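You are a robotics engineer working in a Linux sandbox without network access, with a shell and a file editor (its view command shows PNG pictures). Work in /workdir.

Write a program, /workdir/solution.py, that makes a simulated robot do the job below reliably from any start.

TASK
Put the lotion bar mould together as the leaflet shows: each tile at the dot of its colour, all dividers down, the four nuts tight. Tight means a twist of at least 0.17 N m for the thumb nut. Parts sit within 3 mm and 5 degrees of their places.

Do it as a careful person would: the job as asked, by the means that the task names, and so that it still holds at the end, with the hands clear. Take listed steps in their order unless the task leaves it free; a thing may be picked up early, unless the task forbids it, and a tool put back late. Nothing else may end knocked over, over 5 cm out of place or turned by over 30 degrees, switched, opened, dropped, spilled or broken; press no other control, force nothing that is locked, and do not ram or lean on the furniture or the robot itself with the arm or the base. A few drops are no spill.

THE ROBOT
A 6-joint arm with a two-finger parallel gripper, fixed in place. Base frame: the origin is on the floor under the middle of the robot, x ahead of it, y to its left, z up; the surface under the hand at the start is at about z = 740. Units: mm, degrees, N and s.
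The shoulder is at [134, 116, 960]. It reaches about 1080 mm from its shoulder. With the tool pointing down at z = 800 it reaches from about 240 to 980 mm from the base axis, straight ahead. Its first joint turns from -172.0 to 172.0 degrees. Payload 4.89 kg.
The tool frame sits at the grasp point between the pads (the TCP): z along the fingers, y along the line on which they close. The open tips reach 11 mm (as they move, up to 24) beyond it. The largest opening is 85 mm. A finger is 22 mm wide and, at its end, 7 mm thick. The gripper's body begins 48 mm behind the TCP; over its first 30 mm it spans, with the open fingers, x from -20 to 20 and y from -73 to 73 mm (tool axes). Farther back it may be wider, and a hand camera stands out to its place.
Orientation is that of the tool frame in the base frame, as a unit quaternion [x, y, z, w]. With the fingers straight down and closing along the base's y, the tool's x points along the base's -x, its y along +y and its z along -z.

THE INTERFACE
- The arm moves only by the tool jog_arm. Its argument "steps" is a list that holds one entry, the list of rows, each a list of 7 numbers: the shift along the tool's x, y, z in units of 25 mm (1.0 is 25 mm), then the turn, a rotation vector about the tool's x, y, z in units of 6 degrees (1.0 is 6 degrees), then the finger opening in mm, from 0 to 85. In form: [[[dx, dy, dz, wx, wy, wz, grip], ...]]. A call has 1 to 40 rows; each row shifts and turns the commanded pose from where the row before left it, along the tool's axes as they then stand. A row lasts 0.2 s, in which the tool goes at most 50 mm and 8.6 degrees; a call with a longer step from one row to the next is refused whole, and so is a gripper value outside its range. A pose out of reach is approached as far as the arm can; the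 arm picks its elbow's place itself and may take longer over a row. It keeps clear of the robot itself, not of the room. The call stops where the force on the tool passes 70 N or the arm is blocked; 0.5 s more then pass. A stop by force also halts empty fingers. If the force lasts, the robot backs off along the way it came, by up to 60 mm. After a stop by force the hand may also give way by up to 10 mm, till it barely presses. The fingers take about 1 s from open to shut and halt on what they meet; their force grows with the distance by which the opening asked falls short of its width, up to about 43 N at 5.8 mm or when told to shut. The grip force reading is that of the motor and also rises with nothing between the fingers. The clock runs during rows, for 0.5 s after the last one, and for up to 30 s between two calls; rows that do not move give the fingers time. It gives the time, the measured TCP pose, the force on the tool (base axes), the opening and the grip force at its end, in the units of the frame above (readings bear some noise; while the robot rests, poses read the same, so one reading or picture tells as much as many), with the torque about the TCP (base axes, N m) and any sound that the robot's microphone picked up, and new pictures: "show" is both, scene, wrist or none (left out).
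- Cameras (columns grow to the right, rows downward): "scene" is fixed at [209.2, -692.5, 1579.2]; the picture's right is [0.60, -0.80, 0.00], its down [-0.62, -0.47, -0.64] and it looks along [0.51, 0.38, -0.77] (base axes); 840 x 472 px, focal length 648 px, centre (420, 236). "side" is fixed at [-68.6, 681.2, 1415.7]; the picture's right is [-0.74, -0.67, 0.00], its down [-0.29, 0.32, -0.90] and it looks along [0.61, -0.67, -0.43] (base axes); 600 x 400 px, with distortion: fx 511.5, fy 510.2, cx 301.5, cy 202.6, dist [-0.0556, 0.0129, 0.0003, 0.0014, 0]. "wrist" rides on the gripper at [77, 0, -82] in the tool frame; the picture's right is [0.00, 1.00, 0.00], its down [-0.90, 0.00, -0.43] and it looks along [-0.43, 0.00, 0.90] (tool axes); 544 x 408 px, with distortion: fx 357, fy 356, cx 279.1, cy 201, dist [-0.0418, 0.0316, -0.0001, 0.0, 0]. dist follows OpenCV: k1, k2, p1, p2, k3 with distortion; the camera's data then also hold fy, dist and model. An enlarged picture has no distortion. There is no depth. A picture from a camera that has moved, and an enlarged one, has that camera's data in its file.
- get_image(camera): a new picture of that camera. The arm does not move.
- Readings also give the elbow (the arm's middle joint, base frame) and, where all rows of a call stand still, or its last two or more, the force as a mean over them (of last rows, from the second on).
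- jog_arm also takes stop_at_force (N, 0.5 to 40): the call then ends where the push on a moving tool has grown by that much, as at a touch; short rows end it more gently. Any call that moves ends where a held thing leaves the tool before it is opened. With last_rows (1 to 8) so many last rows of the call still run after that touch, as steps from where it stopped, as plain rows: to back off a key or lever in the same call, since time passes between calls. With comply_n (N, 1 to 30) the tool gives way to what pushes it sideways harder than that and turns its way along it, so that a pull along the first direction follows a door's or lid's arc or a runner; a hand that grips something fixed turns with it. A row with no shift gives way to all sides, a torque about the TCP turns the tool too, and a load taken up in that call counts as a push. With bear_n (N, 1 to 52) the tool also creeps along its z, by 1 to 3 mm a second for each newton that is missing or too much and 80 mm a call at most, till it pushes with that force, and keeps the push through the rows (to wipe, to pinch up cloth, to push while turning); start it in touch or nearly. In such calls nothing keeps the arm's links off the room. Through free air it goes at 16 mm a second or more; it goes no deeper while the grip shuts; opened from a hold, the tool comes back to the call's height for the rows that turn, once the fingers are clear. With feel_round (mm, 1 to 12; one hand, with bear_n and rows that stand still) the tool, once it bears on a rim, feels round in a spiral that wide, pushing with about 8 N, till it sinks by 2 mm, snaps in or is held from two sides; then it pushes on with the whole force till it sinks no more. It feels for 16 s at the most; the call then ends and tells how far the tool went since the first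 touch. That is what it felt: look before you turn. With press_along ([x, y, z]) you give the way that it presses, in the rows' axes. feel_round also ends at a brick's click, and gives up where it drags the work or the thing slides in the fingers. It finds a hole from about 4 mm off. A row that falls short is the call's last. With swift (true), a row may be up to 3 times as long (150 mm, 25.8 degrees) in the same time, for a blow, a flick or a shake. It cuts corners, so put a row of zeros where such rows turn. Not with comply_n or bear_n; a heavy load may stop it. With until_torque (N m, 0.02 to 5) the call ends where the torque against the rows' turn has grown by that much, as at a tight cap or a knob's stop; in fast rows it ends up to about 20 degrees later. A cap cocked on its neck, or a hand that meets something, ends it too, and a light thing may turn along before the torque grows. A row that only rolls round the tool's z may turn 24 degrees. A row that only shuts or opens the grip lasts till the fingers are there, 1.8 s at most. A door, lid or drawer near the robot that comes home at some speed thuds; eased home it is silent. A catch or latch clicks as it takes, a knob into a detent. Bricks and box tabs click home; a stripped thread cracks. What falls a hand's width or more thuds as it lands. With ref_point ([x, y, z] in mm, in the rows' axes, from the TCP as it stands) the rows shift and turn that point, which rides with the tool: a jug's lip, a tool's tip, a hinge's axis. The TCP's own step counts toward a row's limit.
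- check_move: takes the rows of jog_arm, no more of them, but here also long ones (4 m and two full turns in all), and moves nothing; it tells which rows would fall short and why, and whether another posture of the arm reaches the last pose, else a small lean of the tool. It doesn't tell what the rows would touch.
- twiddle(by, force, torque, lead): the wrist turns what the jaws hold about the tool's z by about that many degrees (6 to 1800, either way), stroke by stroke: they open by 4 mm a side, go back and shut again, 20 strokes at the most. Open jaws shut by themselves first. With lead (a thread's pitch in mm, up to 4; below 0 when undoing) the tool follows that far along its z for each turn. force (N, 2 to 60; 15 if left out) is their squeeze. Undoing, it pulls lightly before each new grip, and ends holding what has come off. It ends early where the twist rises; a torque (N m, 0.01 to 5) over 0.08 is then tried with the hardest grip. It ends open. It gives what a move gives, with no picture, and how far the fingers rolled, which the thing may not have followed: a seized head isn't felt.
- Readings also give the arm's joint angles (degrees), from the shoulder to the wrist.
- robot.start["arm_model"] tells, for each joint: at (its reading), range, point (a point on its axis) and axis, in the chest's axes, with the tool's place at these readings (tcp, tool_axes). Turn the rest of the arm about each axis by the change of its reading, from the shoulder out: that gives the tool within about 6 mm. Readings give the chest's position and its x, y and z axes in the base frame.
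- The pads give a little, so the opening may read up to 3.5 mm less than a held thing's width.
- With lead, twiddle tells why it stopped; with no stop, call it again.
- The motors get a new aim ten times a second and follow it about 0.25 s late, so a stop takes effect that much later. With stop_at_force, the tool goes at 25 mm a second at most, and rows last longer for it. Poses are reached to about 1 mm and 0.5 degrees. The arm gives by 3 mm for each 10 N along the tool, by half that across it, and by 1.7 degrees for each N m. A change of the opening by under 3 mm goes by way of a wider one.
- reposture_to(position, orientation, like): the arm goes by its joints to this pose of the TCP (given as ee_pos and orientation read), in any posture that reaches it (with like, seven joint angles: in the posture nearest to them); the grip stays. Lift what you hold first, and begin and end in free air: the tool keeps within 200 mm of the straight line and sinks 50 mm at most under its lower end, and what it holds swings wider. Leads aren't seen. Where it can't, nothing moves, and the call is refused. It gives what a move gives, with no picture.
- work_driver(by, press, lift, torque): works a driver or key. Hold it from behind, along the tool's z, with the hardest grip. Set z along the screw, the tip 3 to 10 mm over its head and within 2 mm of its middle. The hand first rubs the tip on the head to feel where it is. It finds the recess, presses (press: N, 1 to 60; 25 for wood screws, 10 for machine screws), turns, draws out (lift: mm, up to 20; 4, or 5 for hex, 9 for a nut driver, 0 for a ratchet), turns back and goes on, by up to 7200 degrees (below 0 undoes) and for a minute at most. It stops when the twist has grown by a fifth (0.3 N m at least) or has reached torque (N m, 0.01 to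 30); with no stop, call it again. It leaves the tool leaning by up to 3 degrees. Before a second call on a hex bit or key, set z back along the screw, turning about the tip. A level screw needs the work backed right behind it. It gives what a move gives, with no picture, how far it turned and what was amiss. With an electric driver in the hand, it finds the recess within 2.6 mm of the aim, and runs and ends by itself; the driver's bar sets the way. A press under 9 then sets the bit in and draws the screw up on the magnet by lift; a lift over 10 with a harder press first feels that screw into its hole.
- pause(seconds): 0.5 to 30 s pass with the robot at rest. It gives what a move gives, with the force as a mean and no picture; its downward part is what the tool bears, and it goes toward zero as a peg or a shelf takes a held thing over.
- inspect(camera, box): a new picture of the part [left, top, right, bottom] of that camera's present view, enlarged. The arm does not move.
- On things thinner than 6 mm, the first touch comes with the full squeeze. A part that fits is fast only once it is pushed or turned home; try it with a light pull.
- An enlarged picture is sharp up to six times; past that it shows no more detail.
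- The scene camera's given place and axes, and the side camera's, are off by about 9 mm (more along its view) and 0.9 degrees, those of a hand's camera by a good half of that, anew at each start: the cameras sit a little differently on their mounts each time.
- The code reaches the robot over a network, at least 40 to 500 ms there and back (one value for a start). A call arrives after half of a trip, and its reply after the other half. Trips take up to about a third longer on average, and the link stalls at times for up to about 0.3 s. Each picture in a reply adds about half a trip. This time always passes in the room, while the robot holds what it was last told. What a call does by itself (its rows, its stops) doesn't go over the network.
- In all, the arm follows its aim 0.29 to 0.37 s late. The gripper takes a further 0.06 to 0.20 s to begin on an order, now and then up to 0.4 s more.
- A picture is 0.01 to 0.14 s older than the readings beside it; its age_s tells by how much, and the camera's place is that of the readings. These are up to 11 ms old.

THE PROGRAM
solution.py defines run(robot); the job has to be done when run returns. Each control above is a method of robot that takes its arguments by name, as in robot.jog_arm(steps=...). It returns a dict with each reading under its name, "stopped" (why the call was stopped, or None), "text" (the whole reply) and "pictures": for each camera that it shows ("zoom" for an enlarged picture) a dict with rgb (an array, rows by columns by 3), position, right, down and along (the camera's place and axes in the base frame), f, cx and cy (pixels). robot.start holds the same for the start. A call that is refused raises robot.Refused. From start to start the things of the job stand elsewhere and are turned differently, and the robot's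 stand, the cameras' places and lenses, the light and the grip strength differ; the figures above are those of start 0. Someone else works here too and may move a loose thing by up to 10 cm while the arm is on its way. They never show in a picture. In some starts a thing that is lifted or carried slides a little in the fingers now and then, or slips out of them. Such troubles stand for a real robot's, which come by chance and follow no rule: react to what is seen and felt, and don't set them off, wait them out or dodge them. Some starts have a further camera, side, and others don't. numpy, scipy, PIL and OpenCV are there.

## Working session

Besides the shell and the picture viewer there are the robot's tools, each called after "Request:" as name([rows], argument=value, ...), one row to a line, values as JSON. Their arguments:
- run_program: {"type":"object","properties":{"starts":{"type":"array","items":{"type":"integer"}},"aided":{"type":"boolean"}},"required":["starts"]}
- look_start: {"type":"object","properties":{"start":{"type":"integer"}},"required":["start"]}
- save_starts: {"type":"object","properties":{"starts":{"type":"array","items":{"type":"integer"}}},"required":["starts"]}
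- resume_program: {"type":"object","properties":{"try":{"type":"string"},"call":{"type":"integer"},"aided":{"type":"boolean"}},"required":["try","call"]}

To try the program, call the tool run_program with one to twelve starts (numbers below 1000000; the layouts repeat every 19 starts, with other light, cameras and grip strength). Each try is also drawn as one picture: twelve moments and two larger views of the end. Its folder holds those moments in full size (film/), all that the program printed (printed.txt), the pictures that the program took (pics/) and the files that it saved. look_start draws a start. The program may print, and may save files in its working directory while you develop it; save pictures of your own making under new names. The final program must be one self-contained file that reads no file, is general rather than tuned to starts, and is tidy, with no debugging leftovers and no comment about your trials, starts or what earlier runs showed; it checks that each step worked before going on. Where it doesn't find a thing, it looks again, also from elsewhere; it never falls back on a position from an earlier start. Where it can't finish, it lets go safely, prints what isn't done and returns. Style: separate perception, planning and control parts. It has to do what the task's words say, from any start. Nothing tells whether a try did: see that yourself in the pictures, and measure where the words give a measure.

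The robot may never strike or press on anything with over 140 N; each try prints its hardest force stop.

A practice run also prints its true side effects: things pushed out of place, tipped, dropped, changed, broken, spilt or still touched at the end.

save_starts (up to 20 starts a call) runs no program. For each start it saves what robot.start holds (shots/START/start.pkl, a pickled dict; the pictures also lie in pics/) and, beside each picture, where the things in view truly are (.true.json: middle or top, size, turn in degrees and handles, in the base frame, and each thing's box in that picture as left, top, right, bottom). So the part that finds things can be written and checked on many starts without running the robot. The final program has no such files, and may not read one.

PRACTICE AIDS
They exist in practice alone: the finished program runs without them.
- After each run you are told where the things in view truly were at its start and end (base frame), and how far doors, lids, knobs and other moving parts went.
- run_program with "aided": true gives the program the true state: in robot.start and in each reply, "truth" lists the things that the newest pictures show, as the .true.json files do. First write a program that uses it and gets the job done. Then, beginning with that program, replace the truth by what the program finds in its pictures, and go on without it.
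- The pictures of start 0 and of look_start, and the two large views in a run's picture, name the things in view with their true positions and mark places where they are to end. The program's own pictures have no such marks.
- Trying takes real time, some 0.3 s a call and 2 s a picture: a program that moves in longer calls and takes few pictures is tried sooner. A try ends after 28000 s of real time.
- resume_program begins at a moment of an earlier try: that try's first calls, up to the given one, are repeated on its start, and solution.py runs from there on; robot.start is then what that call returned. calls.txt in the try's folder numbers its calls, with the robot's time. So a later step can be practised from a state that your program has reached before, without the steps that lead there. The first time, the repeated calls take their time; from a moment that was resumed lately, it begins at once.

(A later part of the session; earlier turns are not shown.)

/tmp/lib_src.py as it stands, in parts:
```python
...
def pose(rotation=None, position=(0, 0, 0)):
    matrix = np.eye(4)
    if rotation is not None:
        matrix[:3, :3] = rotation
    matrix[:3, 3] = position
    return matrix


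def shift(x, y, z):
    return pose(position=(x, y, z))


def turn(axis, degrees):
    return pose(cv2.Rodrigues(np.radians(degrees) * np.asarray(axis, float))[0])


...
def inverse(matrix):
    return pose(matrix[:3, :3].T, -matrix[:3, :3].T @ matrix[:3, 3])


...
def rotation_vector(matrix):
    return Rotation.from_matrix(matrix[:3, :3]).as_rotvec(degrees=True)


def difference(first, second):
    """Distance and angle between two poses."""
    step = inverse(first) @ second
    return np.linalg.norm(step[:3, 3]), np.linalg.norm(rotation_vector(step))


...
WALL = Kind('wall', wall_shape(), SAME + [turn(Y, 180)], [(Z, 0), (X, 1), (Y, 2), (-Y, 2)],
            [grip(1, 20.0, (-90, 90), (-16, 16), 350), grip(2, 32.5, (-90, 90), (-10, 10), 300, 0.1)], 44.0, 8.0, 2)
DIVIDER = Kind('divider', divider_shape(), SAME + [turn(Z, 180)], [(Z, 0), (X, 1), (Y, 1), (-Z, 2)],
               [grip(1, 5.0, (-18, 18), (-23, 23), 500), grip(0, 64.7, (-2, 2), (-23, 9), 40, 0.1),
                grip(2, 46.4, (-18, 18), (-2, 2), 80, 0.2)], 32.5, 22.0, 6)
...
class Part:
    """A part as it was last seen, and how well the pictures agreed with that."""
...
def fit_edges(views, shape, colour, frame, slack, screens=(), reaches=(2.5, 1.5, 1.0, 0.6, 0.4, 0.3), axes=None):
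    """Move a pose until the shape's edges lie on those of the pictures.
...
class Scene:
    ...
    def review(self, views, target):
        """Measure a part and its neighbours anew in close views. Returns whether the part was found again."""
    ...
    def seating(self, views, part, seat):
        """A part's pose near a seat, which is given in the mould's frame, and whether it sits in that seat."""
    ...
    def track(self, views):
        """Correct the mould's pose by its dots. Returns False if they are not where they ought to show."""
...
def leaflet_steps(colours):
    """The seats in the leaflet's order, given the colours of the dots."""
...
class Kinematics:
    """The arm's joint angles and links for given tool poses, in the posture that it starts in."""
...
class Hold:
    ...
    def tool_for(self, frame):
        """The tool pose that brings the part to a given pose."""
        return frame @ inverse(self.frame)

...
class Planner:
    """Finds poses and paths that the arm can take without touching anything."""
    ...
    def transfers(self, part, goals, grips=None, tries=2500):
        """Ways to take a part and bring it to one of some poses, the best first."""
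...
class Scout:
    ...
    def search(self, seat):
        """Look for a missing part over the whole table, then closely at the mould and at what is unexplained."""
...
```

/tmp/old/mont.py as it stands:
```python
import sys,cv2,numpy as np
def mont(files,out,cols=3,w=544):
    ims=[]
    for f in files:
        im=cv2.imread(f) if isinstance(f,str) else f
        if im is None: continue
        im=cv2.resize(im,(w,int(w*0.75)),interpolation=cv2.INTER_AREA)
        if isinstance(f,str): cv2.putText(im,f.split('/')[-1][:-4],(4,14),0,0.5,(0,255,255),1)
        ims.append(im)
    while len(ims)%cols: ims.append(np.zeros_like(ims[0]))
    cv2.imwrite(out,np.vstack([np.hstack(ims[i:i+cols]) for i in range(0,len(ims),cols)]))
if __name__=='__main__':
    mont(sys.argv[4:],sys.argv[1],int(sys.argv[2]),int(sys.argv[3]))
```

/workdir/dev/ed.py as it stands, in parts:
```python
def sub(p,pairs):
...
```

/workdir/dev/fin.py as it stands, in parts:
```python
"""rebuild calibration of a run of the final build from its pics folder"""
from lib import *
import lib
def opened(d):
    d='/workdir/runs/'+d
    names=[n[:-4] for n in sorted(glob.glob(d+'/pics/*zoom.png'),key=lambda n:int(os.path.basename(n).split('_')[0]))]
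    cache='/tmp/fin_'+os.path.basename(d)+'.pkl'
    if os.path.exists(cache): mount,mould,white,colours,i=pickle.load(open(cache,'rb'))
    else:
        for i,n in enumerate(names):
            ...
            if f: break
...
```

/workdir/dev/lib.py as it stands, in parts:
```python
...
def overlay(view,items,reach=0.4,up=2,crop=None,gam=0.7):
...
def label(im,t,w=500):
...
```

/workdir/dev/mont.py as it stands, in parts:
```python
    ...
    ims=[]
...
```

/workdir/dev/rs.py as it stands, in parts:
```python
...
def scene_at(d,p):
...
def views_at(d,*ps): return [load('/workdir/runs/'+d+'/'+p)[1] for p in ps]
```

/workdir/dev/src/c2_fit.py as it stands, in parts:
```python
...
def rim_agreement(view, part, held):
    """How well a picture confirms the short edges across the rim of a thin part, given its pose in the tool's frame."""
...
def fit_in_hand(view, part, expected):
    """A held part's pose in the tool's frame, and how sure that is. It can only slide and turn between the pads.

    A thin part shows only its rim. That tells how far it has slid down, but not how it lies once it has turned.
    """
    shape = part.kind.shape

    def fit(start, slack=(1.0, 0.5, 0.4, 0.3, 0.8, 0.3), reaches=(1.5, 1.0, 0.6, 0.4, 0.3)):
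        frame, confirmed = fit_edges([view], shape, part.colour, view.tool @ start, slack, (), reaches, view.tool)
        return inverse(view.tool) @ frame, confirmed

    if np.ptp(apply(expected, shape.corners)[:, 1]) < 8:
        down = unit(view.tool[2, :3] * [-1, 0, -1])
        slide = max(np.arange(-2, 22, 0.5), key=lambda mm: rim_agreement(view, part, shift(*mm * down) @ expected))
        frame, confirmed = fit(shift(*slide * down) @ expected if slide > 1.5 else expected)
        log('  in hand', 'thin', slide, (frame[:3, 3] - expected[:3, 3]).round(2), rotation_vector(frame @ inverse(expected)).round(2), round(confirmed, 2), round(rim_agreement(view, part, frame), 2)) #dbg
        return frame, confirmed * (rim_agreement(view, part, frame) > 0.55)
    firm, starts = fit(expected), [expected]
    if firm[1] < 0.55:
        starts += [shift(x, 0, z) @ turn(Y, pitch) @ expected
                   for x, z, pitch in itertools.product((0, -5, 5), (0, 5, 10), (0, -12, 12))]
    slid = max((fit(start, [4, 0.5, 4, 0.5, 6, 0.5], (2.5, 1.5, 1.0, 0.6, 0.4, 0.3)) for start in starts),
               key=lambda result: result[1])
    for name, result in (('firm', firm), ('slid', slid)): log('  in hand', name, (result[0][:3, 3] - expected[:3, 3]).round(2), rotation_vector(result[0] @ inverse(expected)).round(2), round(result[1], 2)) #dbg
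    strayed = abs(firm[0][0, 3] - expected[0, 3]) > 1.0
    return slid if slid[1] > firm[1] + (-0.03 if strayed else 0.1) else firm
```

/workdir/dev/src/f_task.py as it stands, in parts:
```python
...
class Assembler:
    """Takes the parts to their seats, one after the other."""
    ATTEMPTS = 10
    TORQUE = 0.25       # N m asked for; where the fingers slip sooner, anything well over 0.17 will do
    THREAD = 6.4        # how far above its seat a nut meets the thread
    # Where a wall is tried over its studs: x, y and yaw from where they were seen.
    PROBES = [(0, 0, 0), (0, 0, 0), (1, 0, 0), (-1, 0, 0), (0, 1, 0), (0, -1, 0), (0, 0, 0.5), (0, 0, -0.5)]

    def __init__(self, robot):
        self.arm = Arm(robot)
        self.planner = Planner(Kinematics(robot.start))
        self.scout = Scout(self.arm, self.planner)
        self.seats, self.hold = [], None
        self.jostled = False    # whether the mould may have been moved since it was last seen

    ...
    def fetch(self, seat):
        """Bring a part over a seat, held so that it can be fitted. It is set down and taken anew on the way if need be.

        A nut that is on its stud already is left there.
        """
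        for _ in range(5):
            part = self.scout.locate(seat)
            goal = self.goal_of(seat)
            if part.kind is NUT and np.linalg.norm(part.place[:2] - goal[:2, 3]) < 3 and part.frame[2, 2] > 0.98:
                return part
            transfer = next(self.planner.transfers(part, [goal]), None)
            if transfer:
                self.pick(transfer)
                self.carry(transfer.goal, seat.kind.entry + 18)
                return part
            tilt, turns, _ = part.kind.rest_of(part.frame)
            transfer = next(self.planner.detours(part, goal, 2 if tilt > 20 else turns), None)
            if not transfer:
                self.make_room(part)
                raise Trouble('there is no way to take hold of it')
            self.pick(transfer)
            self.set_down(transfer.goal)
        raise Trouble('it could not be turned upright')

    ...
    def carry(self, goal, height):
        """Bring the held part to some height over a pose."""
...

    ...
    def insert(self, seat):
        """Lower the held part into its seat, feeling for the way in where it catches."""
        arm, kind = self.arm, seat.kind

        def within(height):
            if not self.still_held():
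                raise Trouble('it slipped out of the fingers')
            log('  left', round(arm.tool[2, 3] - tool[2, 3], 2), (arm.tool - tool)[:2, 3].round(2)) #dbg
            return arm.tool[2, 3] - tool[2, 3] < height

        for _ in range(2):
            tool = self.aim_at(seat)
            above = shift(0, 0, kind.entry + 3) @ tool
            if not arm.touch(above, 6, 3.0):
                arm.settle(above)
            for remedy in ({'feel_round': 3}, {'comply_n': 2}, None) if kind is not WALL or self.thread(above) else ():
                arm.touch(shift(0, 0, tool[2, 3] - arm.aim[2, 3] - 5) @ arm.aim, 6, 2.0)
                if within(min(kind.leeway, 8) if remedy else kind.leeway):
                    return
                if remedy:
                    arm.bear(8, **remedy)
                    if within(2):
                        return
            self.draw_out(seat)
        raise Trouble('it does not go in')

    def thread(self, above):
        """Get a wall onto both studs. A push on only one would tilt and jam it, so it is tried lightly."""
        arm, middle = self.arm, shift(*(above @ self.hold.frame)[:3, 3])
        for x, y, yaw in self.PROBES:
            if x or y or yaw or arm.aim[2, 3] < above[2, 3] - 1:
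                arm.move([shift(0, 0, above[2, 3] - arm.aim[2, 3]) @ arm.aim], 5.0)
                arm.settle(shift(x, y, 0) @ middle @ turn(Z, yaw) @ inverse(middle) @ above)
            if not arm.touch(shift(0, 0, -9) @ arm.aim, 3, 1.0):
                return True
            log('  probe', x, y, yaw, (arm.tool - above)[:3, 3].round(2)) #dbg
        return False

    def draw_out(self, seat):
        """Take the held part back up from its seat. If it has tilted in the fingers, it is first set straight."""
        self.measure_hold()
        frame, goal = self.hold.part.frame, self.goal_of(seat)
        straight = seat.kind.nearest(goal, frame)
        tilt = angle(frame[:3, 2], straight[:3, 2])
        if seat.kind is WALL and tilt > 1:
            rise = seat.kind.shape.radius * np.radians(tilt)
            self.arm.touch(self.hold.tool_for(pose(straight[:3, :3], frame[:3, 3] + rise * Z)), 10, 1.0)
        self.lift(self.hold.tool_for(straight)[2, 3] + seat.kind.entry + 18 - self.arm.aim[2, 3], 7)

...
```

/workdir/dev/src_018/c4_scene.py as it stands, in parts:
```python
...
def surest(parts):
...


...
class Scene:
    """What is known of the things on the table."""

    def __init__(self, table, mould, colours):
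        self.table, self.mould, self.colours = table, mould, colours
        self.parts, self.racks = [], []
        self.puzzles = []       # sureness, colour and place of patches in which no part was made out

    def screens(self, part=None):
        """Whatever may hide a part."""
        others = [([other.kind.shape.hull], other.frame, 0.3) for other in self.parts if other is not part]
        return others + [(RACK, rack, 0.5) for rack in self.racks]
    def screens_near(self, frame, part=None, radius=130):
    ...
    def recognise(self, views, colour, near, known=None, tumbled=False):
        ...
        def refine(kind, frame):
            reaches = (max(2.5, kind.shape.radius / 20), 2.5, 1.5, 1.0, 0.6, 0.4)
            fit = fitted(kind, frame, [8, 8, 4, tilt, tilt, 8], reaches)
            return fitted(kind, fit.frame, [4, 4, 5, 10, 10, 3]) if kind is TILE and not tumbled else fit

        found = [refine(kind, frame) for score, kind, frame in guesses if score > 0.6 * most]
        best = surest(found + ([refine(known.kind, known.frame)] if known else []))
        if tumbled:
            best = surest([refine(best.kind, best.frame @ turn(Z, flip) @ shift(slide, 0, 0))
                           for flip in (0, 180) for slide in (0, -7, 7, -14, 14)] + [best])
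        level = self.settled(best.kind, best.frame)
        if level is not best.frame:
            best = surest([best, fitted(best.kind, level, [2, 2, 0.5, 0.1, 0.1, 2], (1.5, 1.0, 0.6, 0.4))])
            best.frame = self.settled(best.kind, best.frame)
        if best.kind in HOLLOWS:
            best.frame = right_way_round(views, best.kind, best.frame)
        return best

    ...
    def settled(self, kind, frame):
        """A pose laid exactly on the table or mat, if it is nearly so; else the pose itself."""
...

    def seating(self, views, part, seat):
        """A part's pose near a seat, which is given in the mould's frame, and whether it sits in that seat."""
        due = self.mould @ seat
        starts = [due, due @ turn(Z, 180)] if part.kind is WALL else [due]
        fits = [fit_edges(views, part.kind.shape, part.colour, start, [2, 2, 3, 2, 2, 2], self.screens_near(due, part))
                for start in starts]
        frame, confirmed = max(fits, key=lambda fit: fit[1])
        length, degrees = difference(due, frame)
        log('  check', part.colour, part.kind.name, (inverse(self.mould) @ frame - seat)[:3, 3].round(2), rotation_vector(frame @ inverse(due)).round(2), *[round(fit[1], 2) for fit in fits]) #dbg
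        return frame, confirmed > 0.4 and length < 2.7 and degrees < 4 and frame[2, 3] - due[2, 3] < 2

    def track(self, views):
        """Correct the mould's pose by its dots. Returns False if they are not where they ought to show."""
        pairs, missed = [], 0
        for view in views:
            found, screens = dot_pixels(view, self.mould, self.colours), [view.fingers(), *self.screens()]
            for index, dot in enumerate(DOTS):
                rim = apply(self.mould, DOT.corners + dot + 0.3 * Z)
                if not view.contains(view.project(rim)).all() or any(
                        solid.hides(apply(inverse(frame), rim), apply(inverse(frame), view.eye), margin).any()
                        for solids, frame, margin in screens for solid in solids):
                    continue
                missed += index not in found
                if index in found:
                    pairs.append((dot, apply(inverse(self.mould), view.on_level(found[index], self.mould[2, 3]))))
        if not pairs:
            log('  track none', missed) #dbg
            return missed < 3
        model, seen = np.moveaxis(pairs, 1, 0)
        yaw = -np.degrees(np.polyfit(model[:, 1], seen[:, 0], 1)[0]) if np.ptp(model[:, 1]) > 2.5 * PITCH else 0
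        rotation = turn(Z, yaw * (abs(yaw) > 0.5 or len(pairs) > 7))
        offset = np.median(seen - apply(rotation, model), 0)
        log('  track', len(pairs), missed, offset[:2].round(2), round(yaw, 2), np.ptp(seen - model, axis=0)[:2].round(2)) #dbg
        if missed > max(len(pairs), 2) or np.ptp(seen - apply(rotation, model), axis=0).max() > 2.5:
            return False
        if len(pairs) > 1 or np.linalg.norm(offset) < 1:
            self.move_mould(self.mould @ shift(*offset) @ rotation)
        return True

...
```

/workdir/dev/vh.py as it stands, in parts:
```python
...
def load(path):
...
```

```bash
cd /workdir/dev; export OMP_NUM_THREADS=1; cat > /tmp/e.py <<'E'
from ed import sub
sub('c2_fit.py',[(("        slide = max(np.arange(-2, 22","    firm, starts = fit(expected), [expected]"),'''        agreement, slide = max((rim_agreement(view, part, shift(*slide * down) @ expected), slide)
                               for slide in np.arange(-3, 22, 0.5))
        frame, confirmed = fit(shift(*slide * down) @ expected if slide > 1.5 else expected)
        log('  in hand', 'thin', slide, (frame[:3, 3] - expected[:3, 3]).round(2), rotation_vector(frame @ inverse(expected)).round(2), round(confirmed, 2), round(agreement, 2)) #dbg
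        return frame, confirmed if agreement > 0.54 else 0.0
''')])
E
PYTHONPATH=. python3 /tmp/e.py; tail -24 src/c2_fit.py | cut -c1-130; python3 t_ih4.py | tail -9; cat ed.py
```

```text
    A thin part shows only its rim. That tells how far it has slid down, but not how it lies once it has turned.
    """
    shape = part.kind.shape

    def fit(start, slack=(1.0, 0.5, 0.4, 0.3, 0.8, 0.3), reaches=(1.5, 1.0, 0.6, 0.4, 0.3)):
        frame, confirmed = fit_edges([view], shape, part.colour, view.tool @ start, slack, (), reaches, view.tool)
        return inverse(view.tool) @ frame, confirmed

    if np.ptp(apply(expected, shape.corners)[:, 1]) < 8:
        down = unit(view.tool[2, :3] * [-1, 0, -1])
        agreement, slide = max((rim_agreement(view, part, shift(*slide * down) @ expected), slide)
                               for slide in np.arange(-3, 22, 0.5))
        frame, confirmed = fit(shift(*slide * down) @ expected if slide > 1.5 else expected)
        log('  in hand', 'thin', slide, (frame[:3, 3] - expected[:3, 3]).round(2), rotation_vector(frame @ inverse(expected)).roun
        return frame, confirmed if agreement > 0.54 else 0.0
    firm, starts = fit(expected), [expected]
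    if firm[1] < 0.55:
        starts += [shift(x, 0, z) @ turn(Y, pitch) @ expected
                   for x, z, pitch in itertools.product((0, -5, 5), (0, 5, 10), (0, -12, 12))]
    slid = max((fit(start, [4, 0.5, 4, 0.5, 6, 0.5], (2.5, 1.5, 1.0, 0.6, 0.4, 0.3)) for start in starts),
               key=lambda result: result[1])
    for name, result in (('firm', firm), ('slid', slid)): log('  in hand', name, (result[0][:3, 3] - expected[:3, 3]).round(2), ro
    strayed = abs(firm[0][0, 3] - expected[0, 3]) > 1.0
    return slid if slid[1] > firm[1] + (-0.03 if strayed else 0.1) else firm
017_start67/p094 -0.5 [-0.04 -0.24 -0.03] [ 0.02  0.03 -0.05] 0.7 0.69
[0.68 0.68 0.69 0.69 0.7  0.7  0.71 0.71 0.71 0.71 0.72 0.74] 0.23248341245558654
307 0.5 [ 0.31 -0.12  0.03] [-0.05 -0.   -0.05] 0.82 0.83
337 -2.0 [-0.19 -0.05 -0.02] [-0.05  0.    0.01] 0.68 0.66
366 12.5 [ 0.41 -0.17 12.52] [-0.07 -0.04 -0.08] 0.77 0.78
428 19.0 [ 4.92 -0.57 18.36] [ 0.04 -0.04 -0.04] 0.81 0.65
435 -1.5 [0.04 0.16 0.01] [-0.03  0.    0.  ] 0.32 0.43
437 17.0 [ 4.08 -0.11 16.49] [ 0.01 -0.01 -0.  ] 0.4 0.47
472 -3.0 [-0.02 -0.05 -0.01] [-0.04 -0.    0.01] 0.6 0.77
def sub(p,pairs):
    p='/workdir/dev/src/'+p; s=open(p).read()
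    for a,b in pairs:
        if isinstance(a,tuple):
            i=s.index(a[0]); a=s[i:s.index(a[1],i)] if a[1] else s[i:]
        assert a in s,a
        s=s.replace(a,b,1)
    open(p,'w').write(s)
```

```bash
cd /workdir/dev; export OMP_NUM_THREADS=1; cat > t_seat.py <<'E'
"""pretend that seated parts are off by moving the seat; see what the check makes of it"""
from rs import *
import lib,re,sys
from multiprocessing import Pool
def one(d):
    L=open('/workdir/runs/'+d+'/log.txt').read().split('\n'); res=[]; name=None
    for i,l in enumerate(L):
        if l.startswith('=='): name=l
        if l.startswith('  check') and 'fitting' in name:
            ps=[re.search(r'p\d\d\d',x)[0] for x in L[:i] if re.match(r'\s+p\d\d\d',x)][-2:]
            s=scene_at(d,ps[1]); V=views_at(d,*ps); s.track(V)
            seat=next(x for x in leaflet_steps(s.colours) if x.name in name)
            part=min((p for p in s.parts if p.kind is seat.kind),key=lambda p:np.linalg.norm(p.place-(s.mould@seat.frame)[:3,3]))
            r=seat.kind.shape.radius*0.8
            offs={'ok':pose(),'z3':shift(0,0,3.2),'z5':shift(0,0,5),'z8':shift(0,0,8),'z14':shift(0,0,14),'x4':shift(4,0,0),'y4':shift(0,4,0),
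                  'tx7':shift(0,0,2)@turn(X,7),'ty7':shift(0,0,2)@turn(Y,7),'ty15':shift(0,0,7)@turn(Y,15),'ty-15':shift(0,0,7)@turn(Y,-15)}
            for k,o in offs.items():
                out=[]; lib.log=lambda *a: out.append(a)
                due=s.mould@seat.frame@inverse(o)
                f,_=s.seating(V,part,seat.frame@inverse(o)); length,deg=difference(due,f)
                res.append((seat.kind.name,k,max(out[-1][5:]),length<2.7 and deg<4 and f[2,3]-due[2,3]<2))
    return res
if __name__=='__main__':
    res=sum(Pool(os.cpu_count()).map(one,['017_start%d'%k for k in range(57,69)]),[])
    for kind in ('tile','wall','divider','nut'):
        for k in dict.fromkeys(r[1] for r in res):
            a=np.array([r[2] for r in res if r[:2]==(kind,k) and r[3]]); n=sum(r[:2]==(kind,k) for r in res)
            print(kind,k,n,'near:',len(a),'>.4',(a>.4).sum(),'>.55',(a>.55).sum(),'>.62',(a>.62).sum(),(a.min().round(2),a.max().round(2)) if len(a) else '')
E
nproc; time python3 t_seat.py
```

```text
1multiprocessing.pool.RemoteTraceback: 
"""
Traceback (most recent call last):
  File "/workdir/dev/t_seat.py", line 11, in one
    s=scene_at(d,ps[1]); V=views_at(d,*ps); s.track(V)
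                                            ~~~~~~~^^^
  File "/tmp/lib_src.py", line 1113, in track
    log('  track', len(pairs), missed, offset[:2].round(2), round(yaw, 2), np.ptp(seen - model, axis=0)[:2].round(2)) #dbg
    ^^^
NameError: name 'log' is not defined
"""

The above exception was the direct cause of the following exception:

Traceback (most recent call last):
  File "/workdir/dev/t_seat.py", line 24, in <module>
    res=sum(Pool(os.cpu_count()).map(one,['017_start%d'%k for k in range(57,69)]),[])
            ~~~~~~~~~~~~~~~~~~~~~~~~^^^^^^^^^^^^^^^^^^^^^^^^^^^^^^^^^^^^^^^^^^^^^
NameError: name 'log' is not defined

real	0m6.722s
user	0m10.177s
sys	0m0.638s
```

```bash
cd /workdir/dev; export OMP_NUM_THREADS=1; sed -i 's/^def one(d):/lib.log=lambda *a:None\ndef one(d):/; s/Pool(os.cpu_count()).map(one,\(.*\)range(57,69)\])/map(one,\1range(57,69,2)])/' t_seat.py; time python3 t_seat.py
```

```text
tile ok 30 near: 30 >.4 30 >.55 30 >.62 30 (0.82, 0.97)
tile z3 30 near: 0 >.4 0 >.55 0 >.62 0 
tile z5 30 near: 0 >.4 0 >.55 0 >.62 0 
tile z8 30 near: 5 >.4 5 >.55 0 >.62 0 (0.43, 0.5)
tile z14 30 near: 0 >.4 0 >.55 0 >.62 0 
tile x4 30 near: 2 >.4 2 >.55 0 >.62 0 (0.43, 0.48)
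tile y4 30 near: 0 >.4 0 >.55 0 >.62 0 
tile tx7 30 near: 4 >.4 4 >.55 4 >.62 3 (0.62, 0.67)
tile ty7 30 near: 20 >.4 20 >.55 20 >.62 17 (0.58, 0.81)
tile ty15 30 near: 1 >.4 0 >.55 0 >.62 0 (0.34, 0.34)
tile ty-15 30 near: 3 >.4 3 >.55 0 >.62 0 (0.44, 0.49)
wall ok 12 near: 12 >.4 12 >.55 12 >.62 12 (0.79, 0.9)
wall z3 12 near: 0 >.4 0 >.55 0 >.62 0 
wall z5 12 near: 0 >.4 0 >.55 0 >.62 0 
wall z8 12 near: 6 >.4 6 >.55 0 >.62 0 (0.44, 0.5)
wall z14 12 near: 9 >.4 9 >.55 0 >.62 0 (0.43, 0.47)
wall x4 12 near: 4 >.4 4 >.55 4 >.62 2 (0.56, 0.69)
wall y4 12 near: 0 >.4 0 >.55 0 >.62 0 
wall tx7 12 near: 4 >.4 4 >.55 4 >.62 2 (0.61, 0.66)
wall ty7 12 near: 12 >.4 12 >.55 0 >.62 0 (0.42, 0.53)
wall ty15 12 near: 11 >.4 2 >.55 0 >.62 0 (0.37, 0.41)
wall ty-15 12 near: 11 >.4 2 >.55 0 >.62 0 (0.33, 0.42)
divider ok 36 near: 36 >.4 36 >.55 36 >.62 36 (0.71, 0.92)
divider z3 36 near: 4 >.4 4 >.55 4 >.62 4 (0.69, 0.79)
divider z5 36 near: 3 >.4 3 >.55 3 >.62 3 (0.67, 0.73)
divider z8 36 near: 14 >.4 14 >.55 8 >.62 2 (0.41, 0.71)
divider z14 36 near: 34 >.4 34 >.55 14 >.62 1 (0.44, 0.69)
divider x4 36 near: 11 >.4 11 >.55 11 >.62 7 (0.59, 0.89)
divider y4 36 near: 1 >.4 0 >.55 0 >.62 0 (0.4, 0.4)
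divider tx7 36 near: 17 >.4 8 >.55 3 >.62 2 (0.27, 0.72)
divider ty7 36 near: 27 >.4 27 >.55 27 >.62 27 (0.7, 0.87)
divider ty15 36 near: 13 >.4 13 >.55 5 >.62 1 (0.44, 0.69)
divider ty-15 36 near: 23 >.4 23 >.55 12 >.62 2 (0.46, 0.69)
nut ok 24 near: 24 >.4 24 >.55 24 >.62 23 (0.62, 0.75)
nut z3 24 near: 0 >.4 0 >.55 0 >.62 0 
nut z5 24 near: 0 >.4 0 >.55 0 >.62 0 
nut z8 24 near: 8 >.4 5 >.55 0 >.62 0 (0.33, 0.51)
nut z14 24 near: 12 >.4 11 >.55 0 >.62 0 (0.39, 0.55)
nut x4 24 near: 1 >.4 1 >.55 1 >.62 1 (0.73, 0.73)
nut y4 24 near: 0 >.4 0 >.55 0 >.62 0 
nut tx7 24 near: 8 >.4 8 >.55 8 >.62 4 (0.6, 0.68)
nut ty7 24 near: 20 >.4 20 >.55 20 >.62 17 (0.57, 0.68)
nut ty15 24 near: 24 >.4 23 >.55 0 >.62 0 (0.39, 0.51)
nut ty-15 24 near: 3 >.4 2 >.55 0 >.62 0 (0.36, 0.41)
real	3m30.745s
user	3m26.260s
sys	0m1.702s
```

```bash
cd /workdir/dev; export OMP_NUM_THREADS=1; cat > /tmp/e.py <<'E'
from ed import sub
sub('c4_scene.py',[(("    def seating(self","    def track(self"),'''    def seating(self, views, part, seat):
        """A part's pose near a seat, which is given in the mould's frame, and whether it sits in that seat.

        Poses in which the part would be stuck on its way in are tried against the right one.
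        """
        due = self.mould @ seat
        starts = [due] + [due @ turn(Z, 180)] * (part.kind is WALL)
        starts += [due @ shift(0, 0, height) @ turn(Y, tilt) for height, tilt in self.STUCK if part.kind is DIVIDER]
        fits = [fit_edges(views, part.kind.shape, part.colour, start, [2, 2, 3, 4, 4, 2], self.screens_near(due, part))
                for start in starts]
        frame, confirmed = max(fits, key=lambda fit: fit[1] + 0.02 * (fit is fits[0]))
        length, degrees = difference(due, frame)
        log('  check', part.colour, part.kind.name, (inverse(self.mould) @ frame - seat)[:3, 3].round(2), rotation_vector(frame @ inverse(due)).round(2), *[round(fit[1], 2) for fit in fits]) #dbg
        return frame, confirmed > 0.55 and length < 2.7 and degrees < 4 and frame[2, 3] - due[2, 3] < 2

'''),('''    """What is known of the things on the table."""
''','''    """What is known of the things on the table."""
    STUCK = [(5, 0), (10, 0), (15, 0), (4, 8), (4, -8), (9, 16), (9, -16)]      # heights and tilts of a jammed divider
''')])
E
PYTHONPATH=. python3 /tmp/e.py; sed -i "s/f,_=s.seating(V,part,seat.frame@inverse(o)); length/f,okk=s.seating(V,part,seat.frame@inverse(o)); length/; s/range(57,69,2)/range(57,69,3)/" t_seat.py; time python3 t_seat.py
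```

```text
tile ok 20 near: 20 >.4 20 >.55 20 >.62 20 (0.82, 0.96)
tile z3 20 near: 0 >.4 0 >.55 0 >.62 0 
tile z5 20 near: 0 >.4 0 >.55 0 >.62 0 
tile z8 20 near: 7 >.4 3 >.55 0 >.62 0 (0.31, 0.47)
tile z14 20 near: 0 >.4 0 >.55 0 >.62 0 
tile x4 20 near: 1 >.4 1 >.55 0 >.62 0 (0.48, 0.48)
tile y4 20 near: 0 >.4 0 >.55 0 >.62 0 
tile tx7 20 near: 0 >.4 0 >.55 0 >.62 0 
tile ty7 20 near: 0 >.4 0 >.55 0 >.62 0 
tile ty15 20 near: 1 >.4 1 >.55 0 >.62 0 (0.42, 0.42)
tile ty-15 20 near: 2 >.4 2 >.55 0 >.62 0 (0.49, 0.49)
wall ok 8 near: 8 >.4 8 >.55 8 >.62 8 (0.82, 0.91)
wall z3 8 near: 0 >.4 0 >.55 0 >.62 0 
wall z5 8 near: 0 >.4 0 >.55 0 >.62 0 
wall z8 8 near: 5 >.4 5 >.55 0 >.62 0 (0.44, 0.49)
wall z14 8 near: 7 >.4 6 >.55 0 >.62 0 (0.4, 0.46)
wall x4 8 near: 1 >.4 1 >.55 1 >.62 0 (0.59, 0.59)
wall y4 8 near: 0 >.4 0 >.55 0 >.62 0 
wall tx7 8 near: 0 >.4 0 >.55 0 >.62 0 
wall ty7 8 near: 8 >.4 8 >.55 0 >.62 0 (0.42, 0.51)
wall ty15 8 near: 8 >.4 2 >.55 0 >.62 0 (0.37, 0.42)
wall ty-15 8 near: 8 >.4 2 >.55 0 >.62 0 (0.33, 0.43)
divider ok 24 near: 24 >.4 24 >.55 24 >.62 24 (0.81, 0.92)
divider z3 24 near: 0 >.4 0 >.55 0 >.62 0 
divider z5 24 near: 0 >.4 0 >.55 0 >.62 0 
divider z8 24 near: 0 >.4 0 >.55 0 >.62 0 
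divider z14 24 near: 0 >.4 0 >.55 0 >.62 0 
divider x4 24 near: 7 >.4 7 >.55 7 >.62 7 (0.66, 0.89)
divider y4 24 near: 1 >.4 1 >.55 1 >.62 1 (0.89, 0.89)
divider tx7 24 near: 0 >.4 0 >.55 0 >.62 0 
divider ty7 24 near: 3 >.4 3 >.55 3 >.62 3 (0.82, 0.87)
divider ty15 24 near: 0 >.4 0 >.55 0 >.62 0 
divider ty-15 24 near: 0 >.4 0 >.55 0 >.62 0 
nut ok 16 near: 16 >.4 16 >.55 16 >.62 16 (0.66, 0.75)
nut z3 16 near: 0 >.4 0 >.55 0 >.62 0 
nut z5 16 near: 0 >.4 0 >.55 0 >.62 0 
nut z8 16 near: 8 >.4 5 >.55 0 >.62 0 (0.34, 0.52)
nut z14 16 near: 11 >.4 10 >.55 0 >.62 0 (0.4, 0.53)
nut x4 16 near: 0 >.4 0 >.55 0 >.62 0 
nut y4 16 near: 0 >.4 0 >.55 0 >.62 0 
nut tx7 16 near: 0 >.4 0 >.55 0 >.62 0 
nut ty7 16 near: 7 >.4 7 >.55 7 >.62 7 (0.65, 0.7)
nut ty15 16 near: 16 >.4 14 >.55 0 >.62 0 (0.4, 0.51)
nut ty-15 16 near: 6 >.4 6 >.55 0 >.62 0 (0.42, 0.45)
real	5m35.111s
user	5m32.615s
sys	0m1.150s
```

```bash
cd /workdir/dev; export OMP_NUM_THREADS=1; sed -n 1,25p t_cell.py; cat > t_76c.py <<'E'
from fin import *
import time
lib.log=print
s,view,names=opened('018_start76')
seats=leaflet_steps(s.colours)
for seat in seats[:10]: seat.part=Part(seat.kind,seat.colour,s.mould@seat.frame,True); s.parts.append(seat.part)
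V=[view(452),view(455)]
s.track(V);s.track(V)
seat=seats[10]; p=Part(DIVIDER,'white',s.mould@seat.frame); s.parts.append(p)
p.frame,ok=s.seating(V,p,seat.frame); print(ok,p.frame)
print(s.review(V,p),p.frame,p.sureness)
ims=[label(overlay(v,[(DIVIDER.shape,'white',p.frame,s.screens_near(p.frame,p))],crop=2),'',700) for v in V]
cv2.imwrite('/tmp/m1.png',np.hstack(ims))
start=pickle.load(open(glob.glob('/workdir/shots/*/start.pkl')[0],'rb'))
pl=Planner(Kinematics(start),s); t=time.time()
tr=next(pl.transfers(p,[s.mould@seat.frame]),None); print(tr and (inverse(tr.hold.frame),tr.hold.tool_for(p.frame),tr.opening),time.time()-t)
E
python3 t_76c.py
```

```text
from t_plan import *
import collections
rng=np.random.default_rng(int(sys.argv[1])); K=NUT
tally=collections.Counter()
for trial in range(int(sys.argv[2])):
    k=int(rng.integers(19)); s=scene_of(k); P=Planner(kin,s)
    seats=leaflet_steps(s.colours); n=13+int(rng.integers(4))
    for seat in seats[:n]:
        p=s.loose(seat.kind,seat.colour)[0]; p.frame=s.mould@seat.frame; p.seated=True
    seat=seats[n]; p=s.loose(K,seat.colour)[0]; G=s.mould@seat.frame@shift(0,0,6.4); room=Room(s,p)
    up,turns=K.rests[[0,1,2,1][trial%4]]
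    for _ in range(2000):
        c=rng.integers(-3,4); xy=np.array([rng.uniform(-16,16),c*37+rng.uniform(-4,4)]); yaw=rng.uniform(0,360)
        F=s.mould@rest_on(K.shape,turn(Z,yaw)@swing(up,Z),*xy,10.6 if abs(c)<3 else 0.2)
        if room.admits([Piece(K.shape.hull,F)]): break
    p.frame=F; t0=time.time(); out=[]; res='LONG'
    for _ in range(6):
        tr=next(P.transfers(p,[G]),None); direct=tr is not None
        tr=tr or next(P.detours(p,G,K.rest_of(p.frame)[1]),None)
        if not tr:
            sq=next(P.removals(p,SQUEEZES[K]),None)
            if sq:
                A=sq.hold.tool_for(p.frame); ax=p.frame[:3,2]
                best=max([A[:3,1],-A[:3,1],np.cross(A[:3,1],Z),-np.cross(A[:3,1],Z)],key=lambda v:v@ax)
                p.frame=pose((turn(Z,heading(best)-heading(ax))@p.frame)[:3,:3],p.place) if turns==1 else p.frame
  track 5 0 [-0.05 -0.08] 0.04 [0.11 0.23]
  track 5 0 [0. 0.] 0.04 [0.11 0.23]
  check white divider [-0.57  0.33 10.68] [ 1.02 -0.08  1.2 ] 0.41 0.45 0.45 0.42 0.38 0.43 0.34 0.37
False [[   1.     -0.02   -0.    681.29]
 [   0.02    1.     -0.02 -229.6 ]
 [   0.      0.02    1.    782.37]
 [   0.      0.      0.      1.  ]]
  tumbled 0.53 0.45
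  review True white [ 681.3 -229.6  782.4] ('divider', array([ 671.7, -229.8,  783.2]), array([1.1, 0. ])) 0.53
found white [ 814. -618.  765.] ('divider', array([ 805., -594.,  772.]), 0.6)
True [[   1.     -0.03    0.01  671.68]
 [   0.03    1.     -0.01 -229.77]
 [  -0.01    0.01    1.    783.16]
 [   0.      0.      0.      1.  ]] 0.5321453330713047
(array([[-1.  ,  0.  ,  0.  , -0.  ],
       [ 0.  ,  1.  ,  0.  ,  0.  ],
       [-0.  ,  0.  , -1.  , 24.88],
       [ 0.  ,  0.  ,  0.  ,  1.  ]]), array([[  -1.  ,   -0.03,   -0.01,  672.03],
       [  -0.03,    1.  ,    0.01, -230.09],
       [   0.01,    0.01,   -1.  ,  808.04],
       [   0.  ,    0.  ,    0.  ,    1.  ]]), 23.0) 0.9806919097900391
```

View /tmp/m1.png

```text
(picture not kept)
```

```bash
cd /workdir/dev; export OMP_NUM_THREADS=1; grep -n "STUCK" src/*.py | cut -c1-150; cat > t_76d.py <<'E'
from fin import *
import time
lib.log=lambda *a:None
s,view,names=opened('018_start76')
seats=leaflet_steps(s.colours)
for seat in seats[:10]: seat.part=Part(seat.kind,seat.colour,s.mould@seat.frame,True); s.parts.append(seat.part)
V=[view(452),view(455)]
s.track(V);s.track(V)
seat=seats[10]; due=s.mould@seat.frame; R=[]
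for t in range(-60,61,10):
  for x in (-10,0,10):
    for z in (8,16):
        f,c=fit_edges(V,DIVIDER.shape,'white',due@shift(x,0,z)@turn(Y,t),[8,8,4,8,8,8],s.screens_near(due),(2.5,2.5,1.5,1,.6,.4))
        R.append((c,t,x,z,f))
R.sort(key=lambda r:-r[0])
for c,t,x,z,f in R[:12]: print(round(c,2),t,x,z,f[:3,3],rotation_vector(inverse(due)@f))
f=R[0][-1]
ims=[label(overlay(v,[(DIVIDER.shape,'white',f,s.screens_near(f))],crop=2),'',700) for v in V]
cv2.imwrite('/tmp/m1.png',np.hstack(ims))
E
python3 t_76d.py
```

```text
src/c4_scene.py:67:    STUCK = [(5, 0), (10, 0), (15, 0), (4, 8), (4, -8), (9, 16), (9, -16)]      # heights and tilts of a jammed divider
src/c4_scene.py:289:        starts += [due @ shift(0, 0, height) @ turn(Y, tilt) for height, tilt in self.STUCK if part.kind is DIVIDER]
0.88 50 -10 16 [ 675.92 -229.38  787.04] [-0.31 45.52  0.82]
0.88 50 0 8 [ 676.25 -229.47  786.72] [-0.39 45.52  0.86]
0.88 50 -10 8 [ 676.07 -229.42  786.84] [-0.33 45.56  0.84]
0.88 40 0 8 [ 676.3  -229.48  786.74] [-0.4  45.34  0.86]
0.88 40 0 16 [ 676.03 -229.42  787.02] [-0.35 45.31  0.82]
0.88 50 0 16 [ 675.99 -229.4   787.01] [-0.32 45.47  0.83]
0.88 60 -10 16 [ 675.85 -229.37  787.04] [-0.3  45.69  0.81]
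0.88 40 -10 16 [ 675.97 -229.4   787.04] [-0.33 45.37  0.82]
0.87 60 -10 8 [ 676.02 -229.42  786.82] [-0.33 45.77  0.84]
0.87 30 0 16 [ 676.11 -229.43  787.02] [-0.36 45.12  0.83]
0.76 60 0 8 [ 676.2  -229.43  785.76] [-0.1  50.37  0.84]
0.68 -50 -10 8 [ 665.41 -229.78  785.16] [  2.27 -43.46   1.41]
```

View /tmp/m1.png

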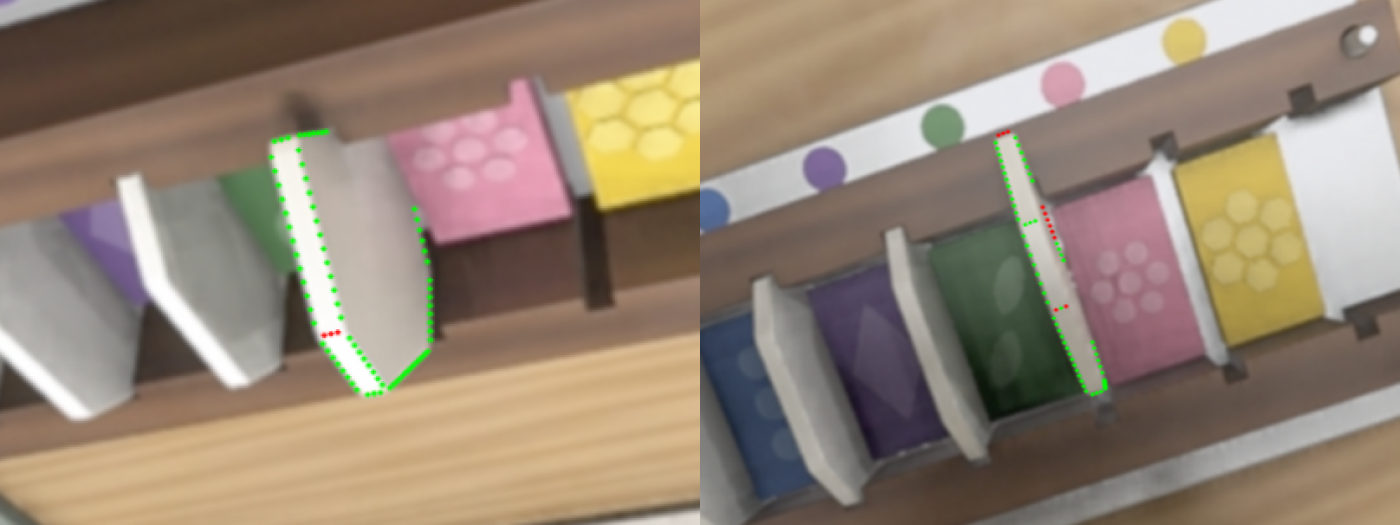

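```bash
cd /workdir/dev; export OMP_NUM_THREADS=1; cat > /tmp/e.py <<'E'
from ed import sub
sub('c4_scene.py',[(("            best = surest([refine(best.kind, best.frame @ turn(Z, flip)","        level = self.settled("),'''            changes = [turn(Z, flip) @ shift(slide, 0, 0) for flip in (0, 180) for slide in (0, -7, 7, -14, 14)]
            changes += [turn(Y, spin) for spin in range(20, 360, 20) if best.kind is DIVIDER]
            best = surest([refine(best.kind, best.frame @ change) for change in changes] + [best])
''')])
sub('f_task.py',[
("self.carry(transfer.goal, seat.kind.entry + 18)","self.carry(transfer.goal, seat.kind.entry + self.HOVER)"),
("seat.kind.entry + 18 - self.arm.aim[2, 3], 7)","seat.kind.entry + self.HOVER - self.arm.aim[2, 3], 7)"),
("""    # Where a wall is tried over its studs: x, y and yaw from where they were seen.
""","""    HOVER = 24.0        # how high a part is brought over the mould, so that it is clear even if it has slid down
    # Where a wall or a divider is tried over its studs or grooves: x, y and yaw from where they were seen.
"""),
("""            for remedy in ({'feel_round': 3}, {'comply_n': 2}, None) if kind is not WALL or self.thread(above) else ():
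""","""            entered = kind not in (WALL, DIVIDER) or self.thread(above)
            for remedy in ({'feel_round': 3}, {'comply_n': 2}, None) if entered else ():
"""),
('''"""Get a wall onto both studs. A push on only one would tilt and jam it, so it is tried lightly."""''',
 '''"""Get both ends of a long part in. A push on only one would tilt and jam it, so it is tried lightly."""'''),
])
E
PYTHONPATH=. python3 /tmp/e.py; python3 t_76c.py
```

```text
  track 5 0 [-0.05 -0.08] 0.04 [0.11 0.23]
  track 5 0 [0. 0.] 0.04 [0.11 0.23]
  check white divider [-0.57  0.33 10.68] [ 1.02 -0.08  1.2 ] 0.41 0.45 0.45 0.42 0.38 0.43 0.34 0.37
False [[   1.     -0.02   -0.    681.29]
 [   0.02    1.     -0.02 -229.6 ]
 [   0.      0.02    1.    782.37]
 [   0.      0.      0.      1.  ]]
  tumbled 0.53 0.48
  review True white [ 681.3 -229.6  782.4] ('divider', array([ 671.7, -229.8,  783.2]), array([1.1, 0. ])) 0.53
found white [ 814. -618.  765.] ('divider', array([ 805., -594.,  772.]), 0.6)
True [[   1.     -0.03    0.01  671.68]
 [   0.03    1.     -0.01 -229.77]
 [  -0.01    0.01    1.    783.16]
 [   0.      0.      0.      1.  ]] 0.5321453330713047
(array([[-1.  ,  0.  ,  0.  , -0.  ],
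       [ 0.  ,  1.  ,  0.  ,  0.  ],
       [-0.  ,  0.  , -1.  , 24.88],
       [ 0.  ,  0.  ,  0.  ,  1.  ]]), array([[  -1.  ,   -0.03,   -0.01,  672.03],
       [  -0.03,    1.  ,    0.01, -230.09],
       [   0.01,    0.01,   -1.  ,  808.04],
       [   0.  ,    0.  ,    0.  ,    1.  ]]), 23.0) 0.8368110656738281
```

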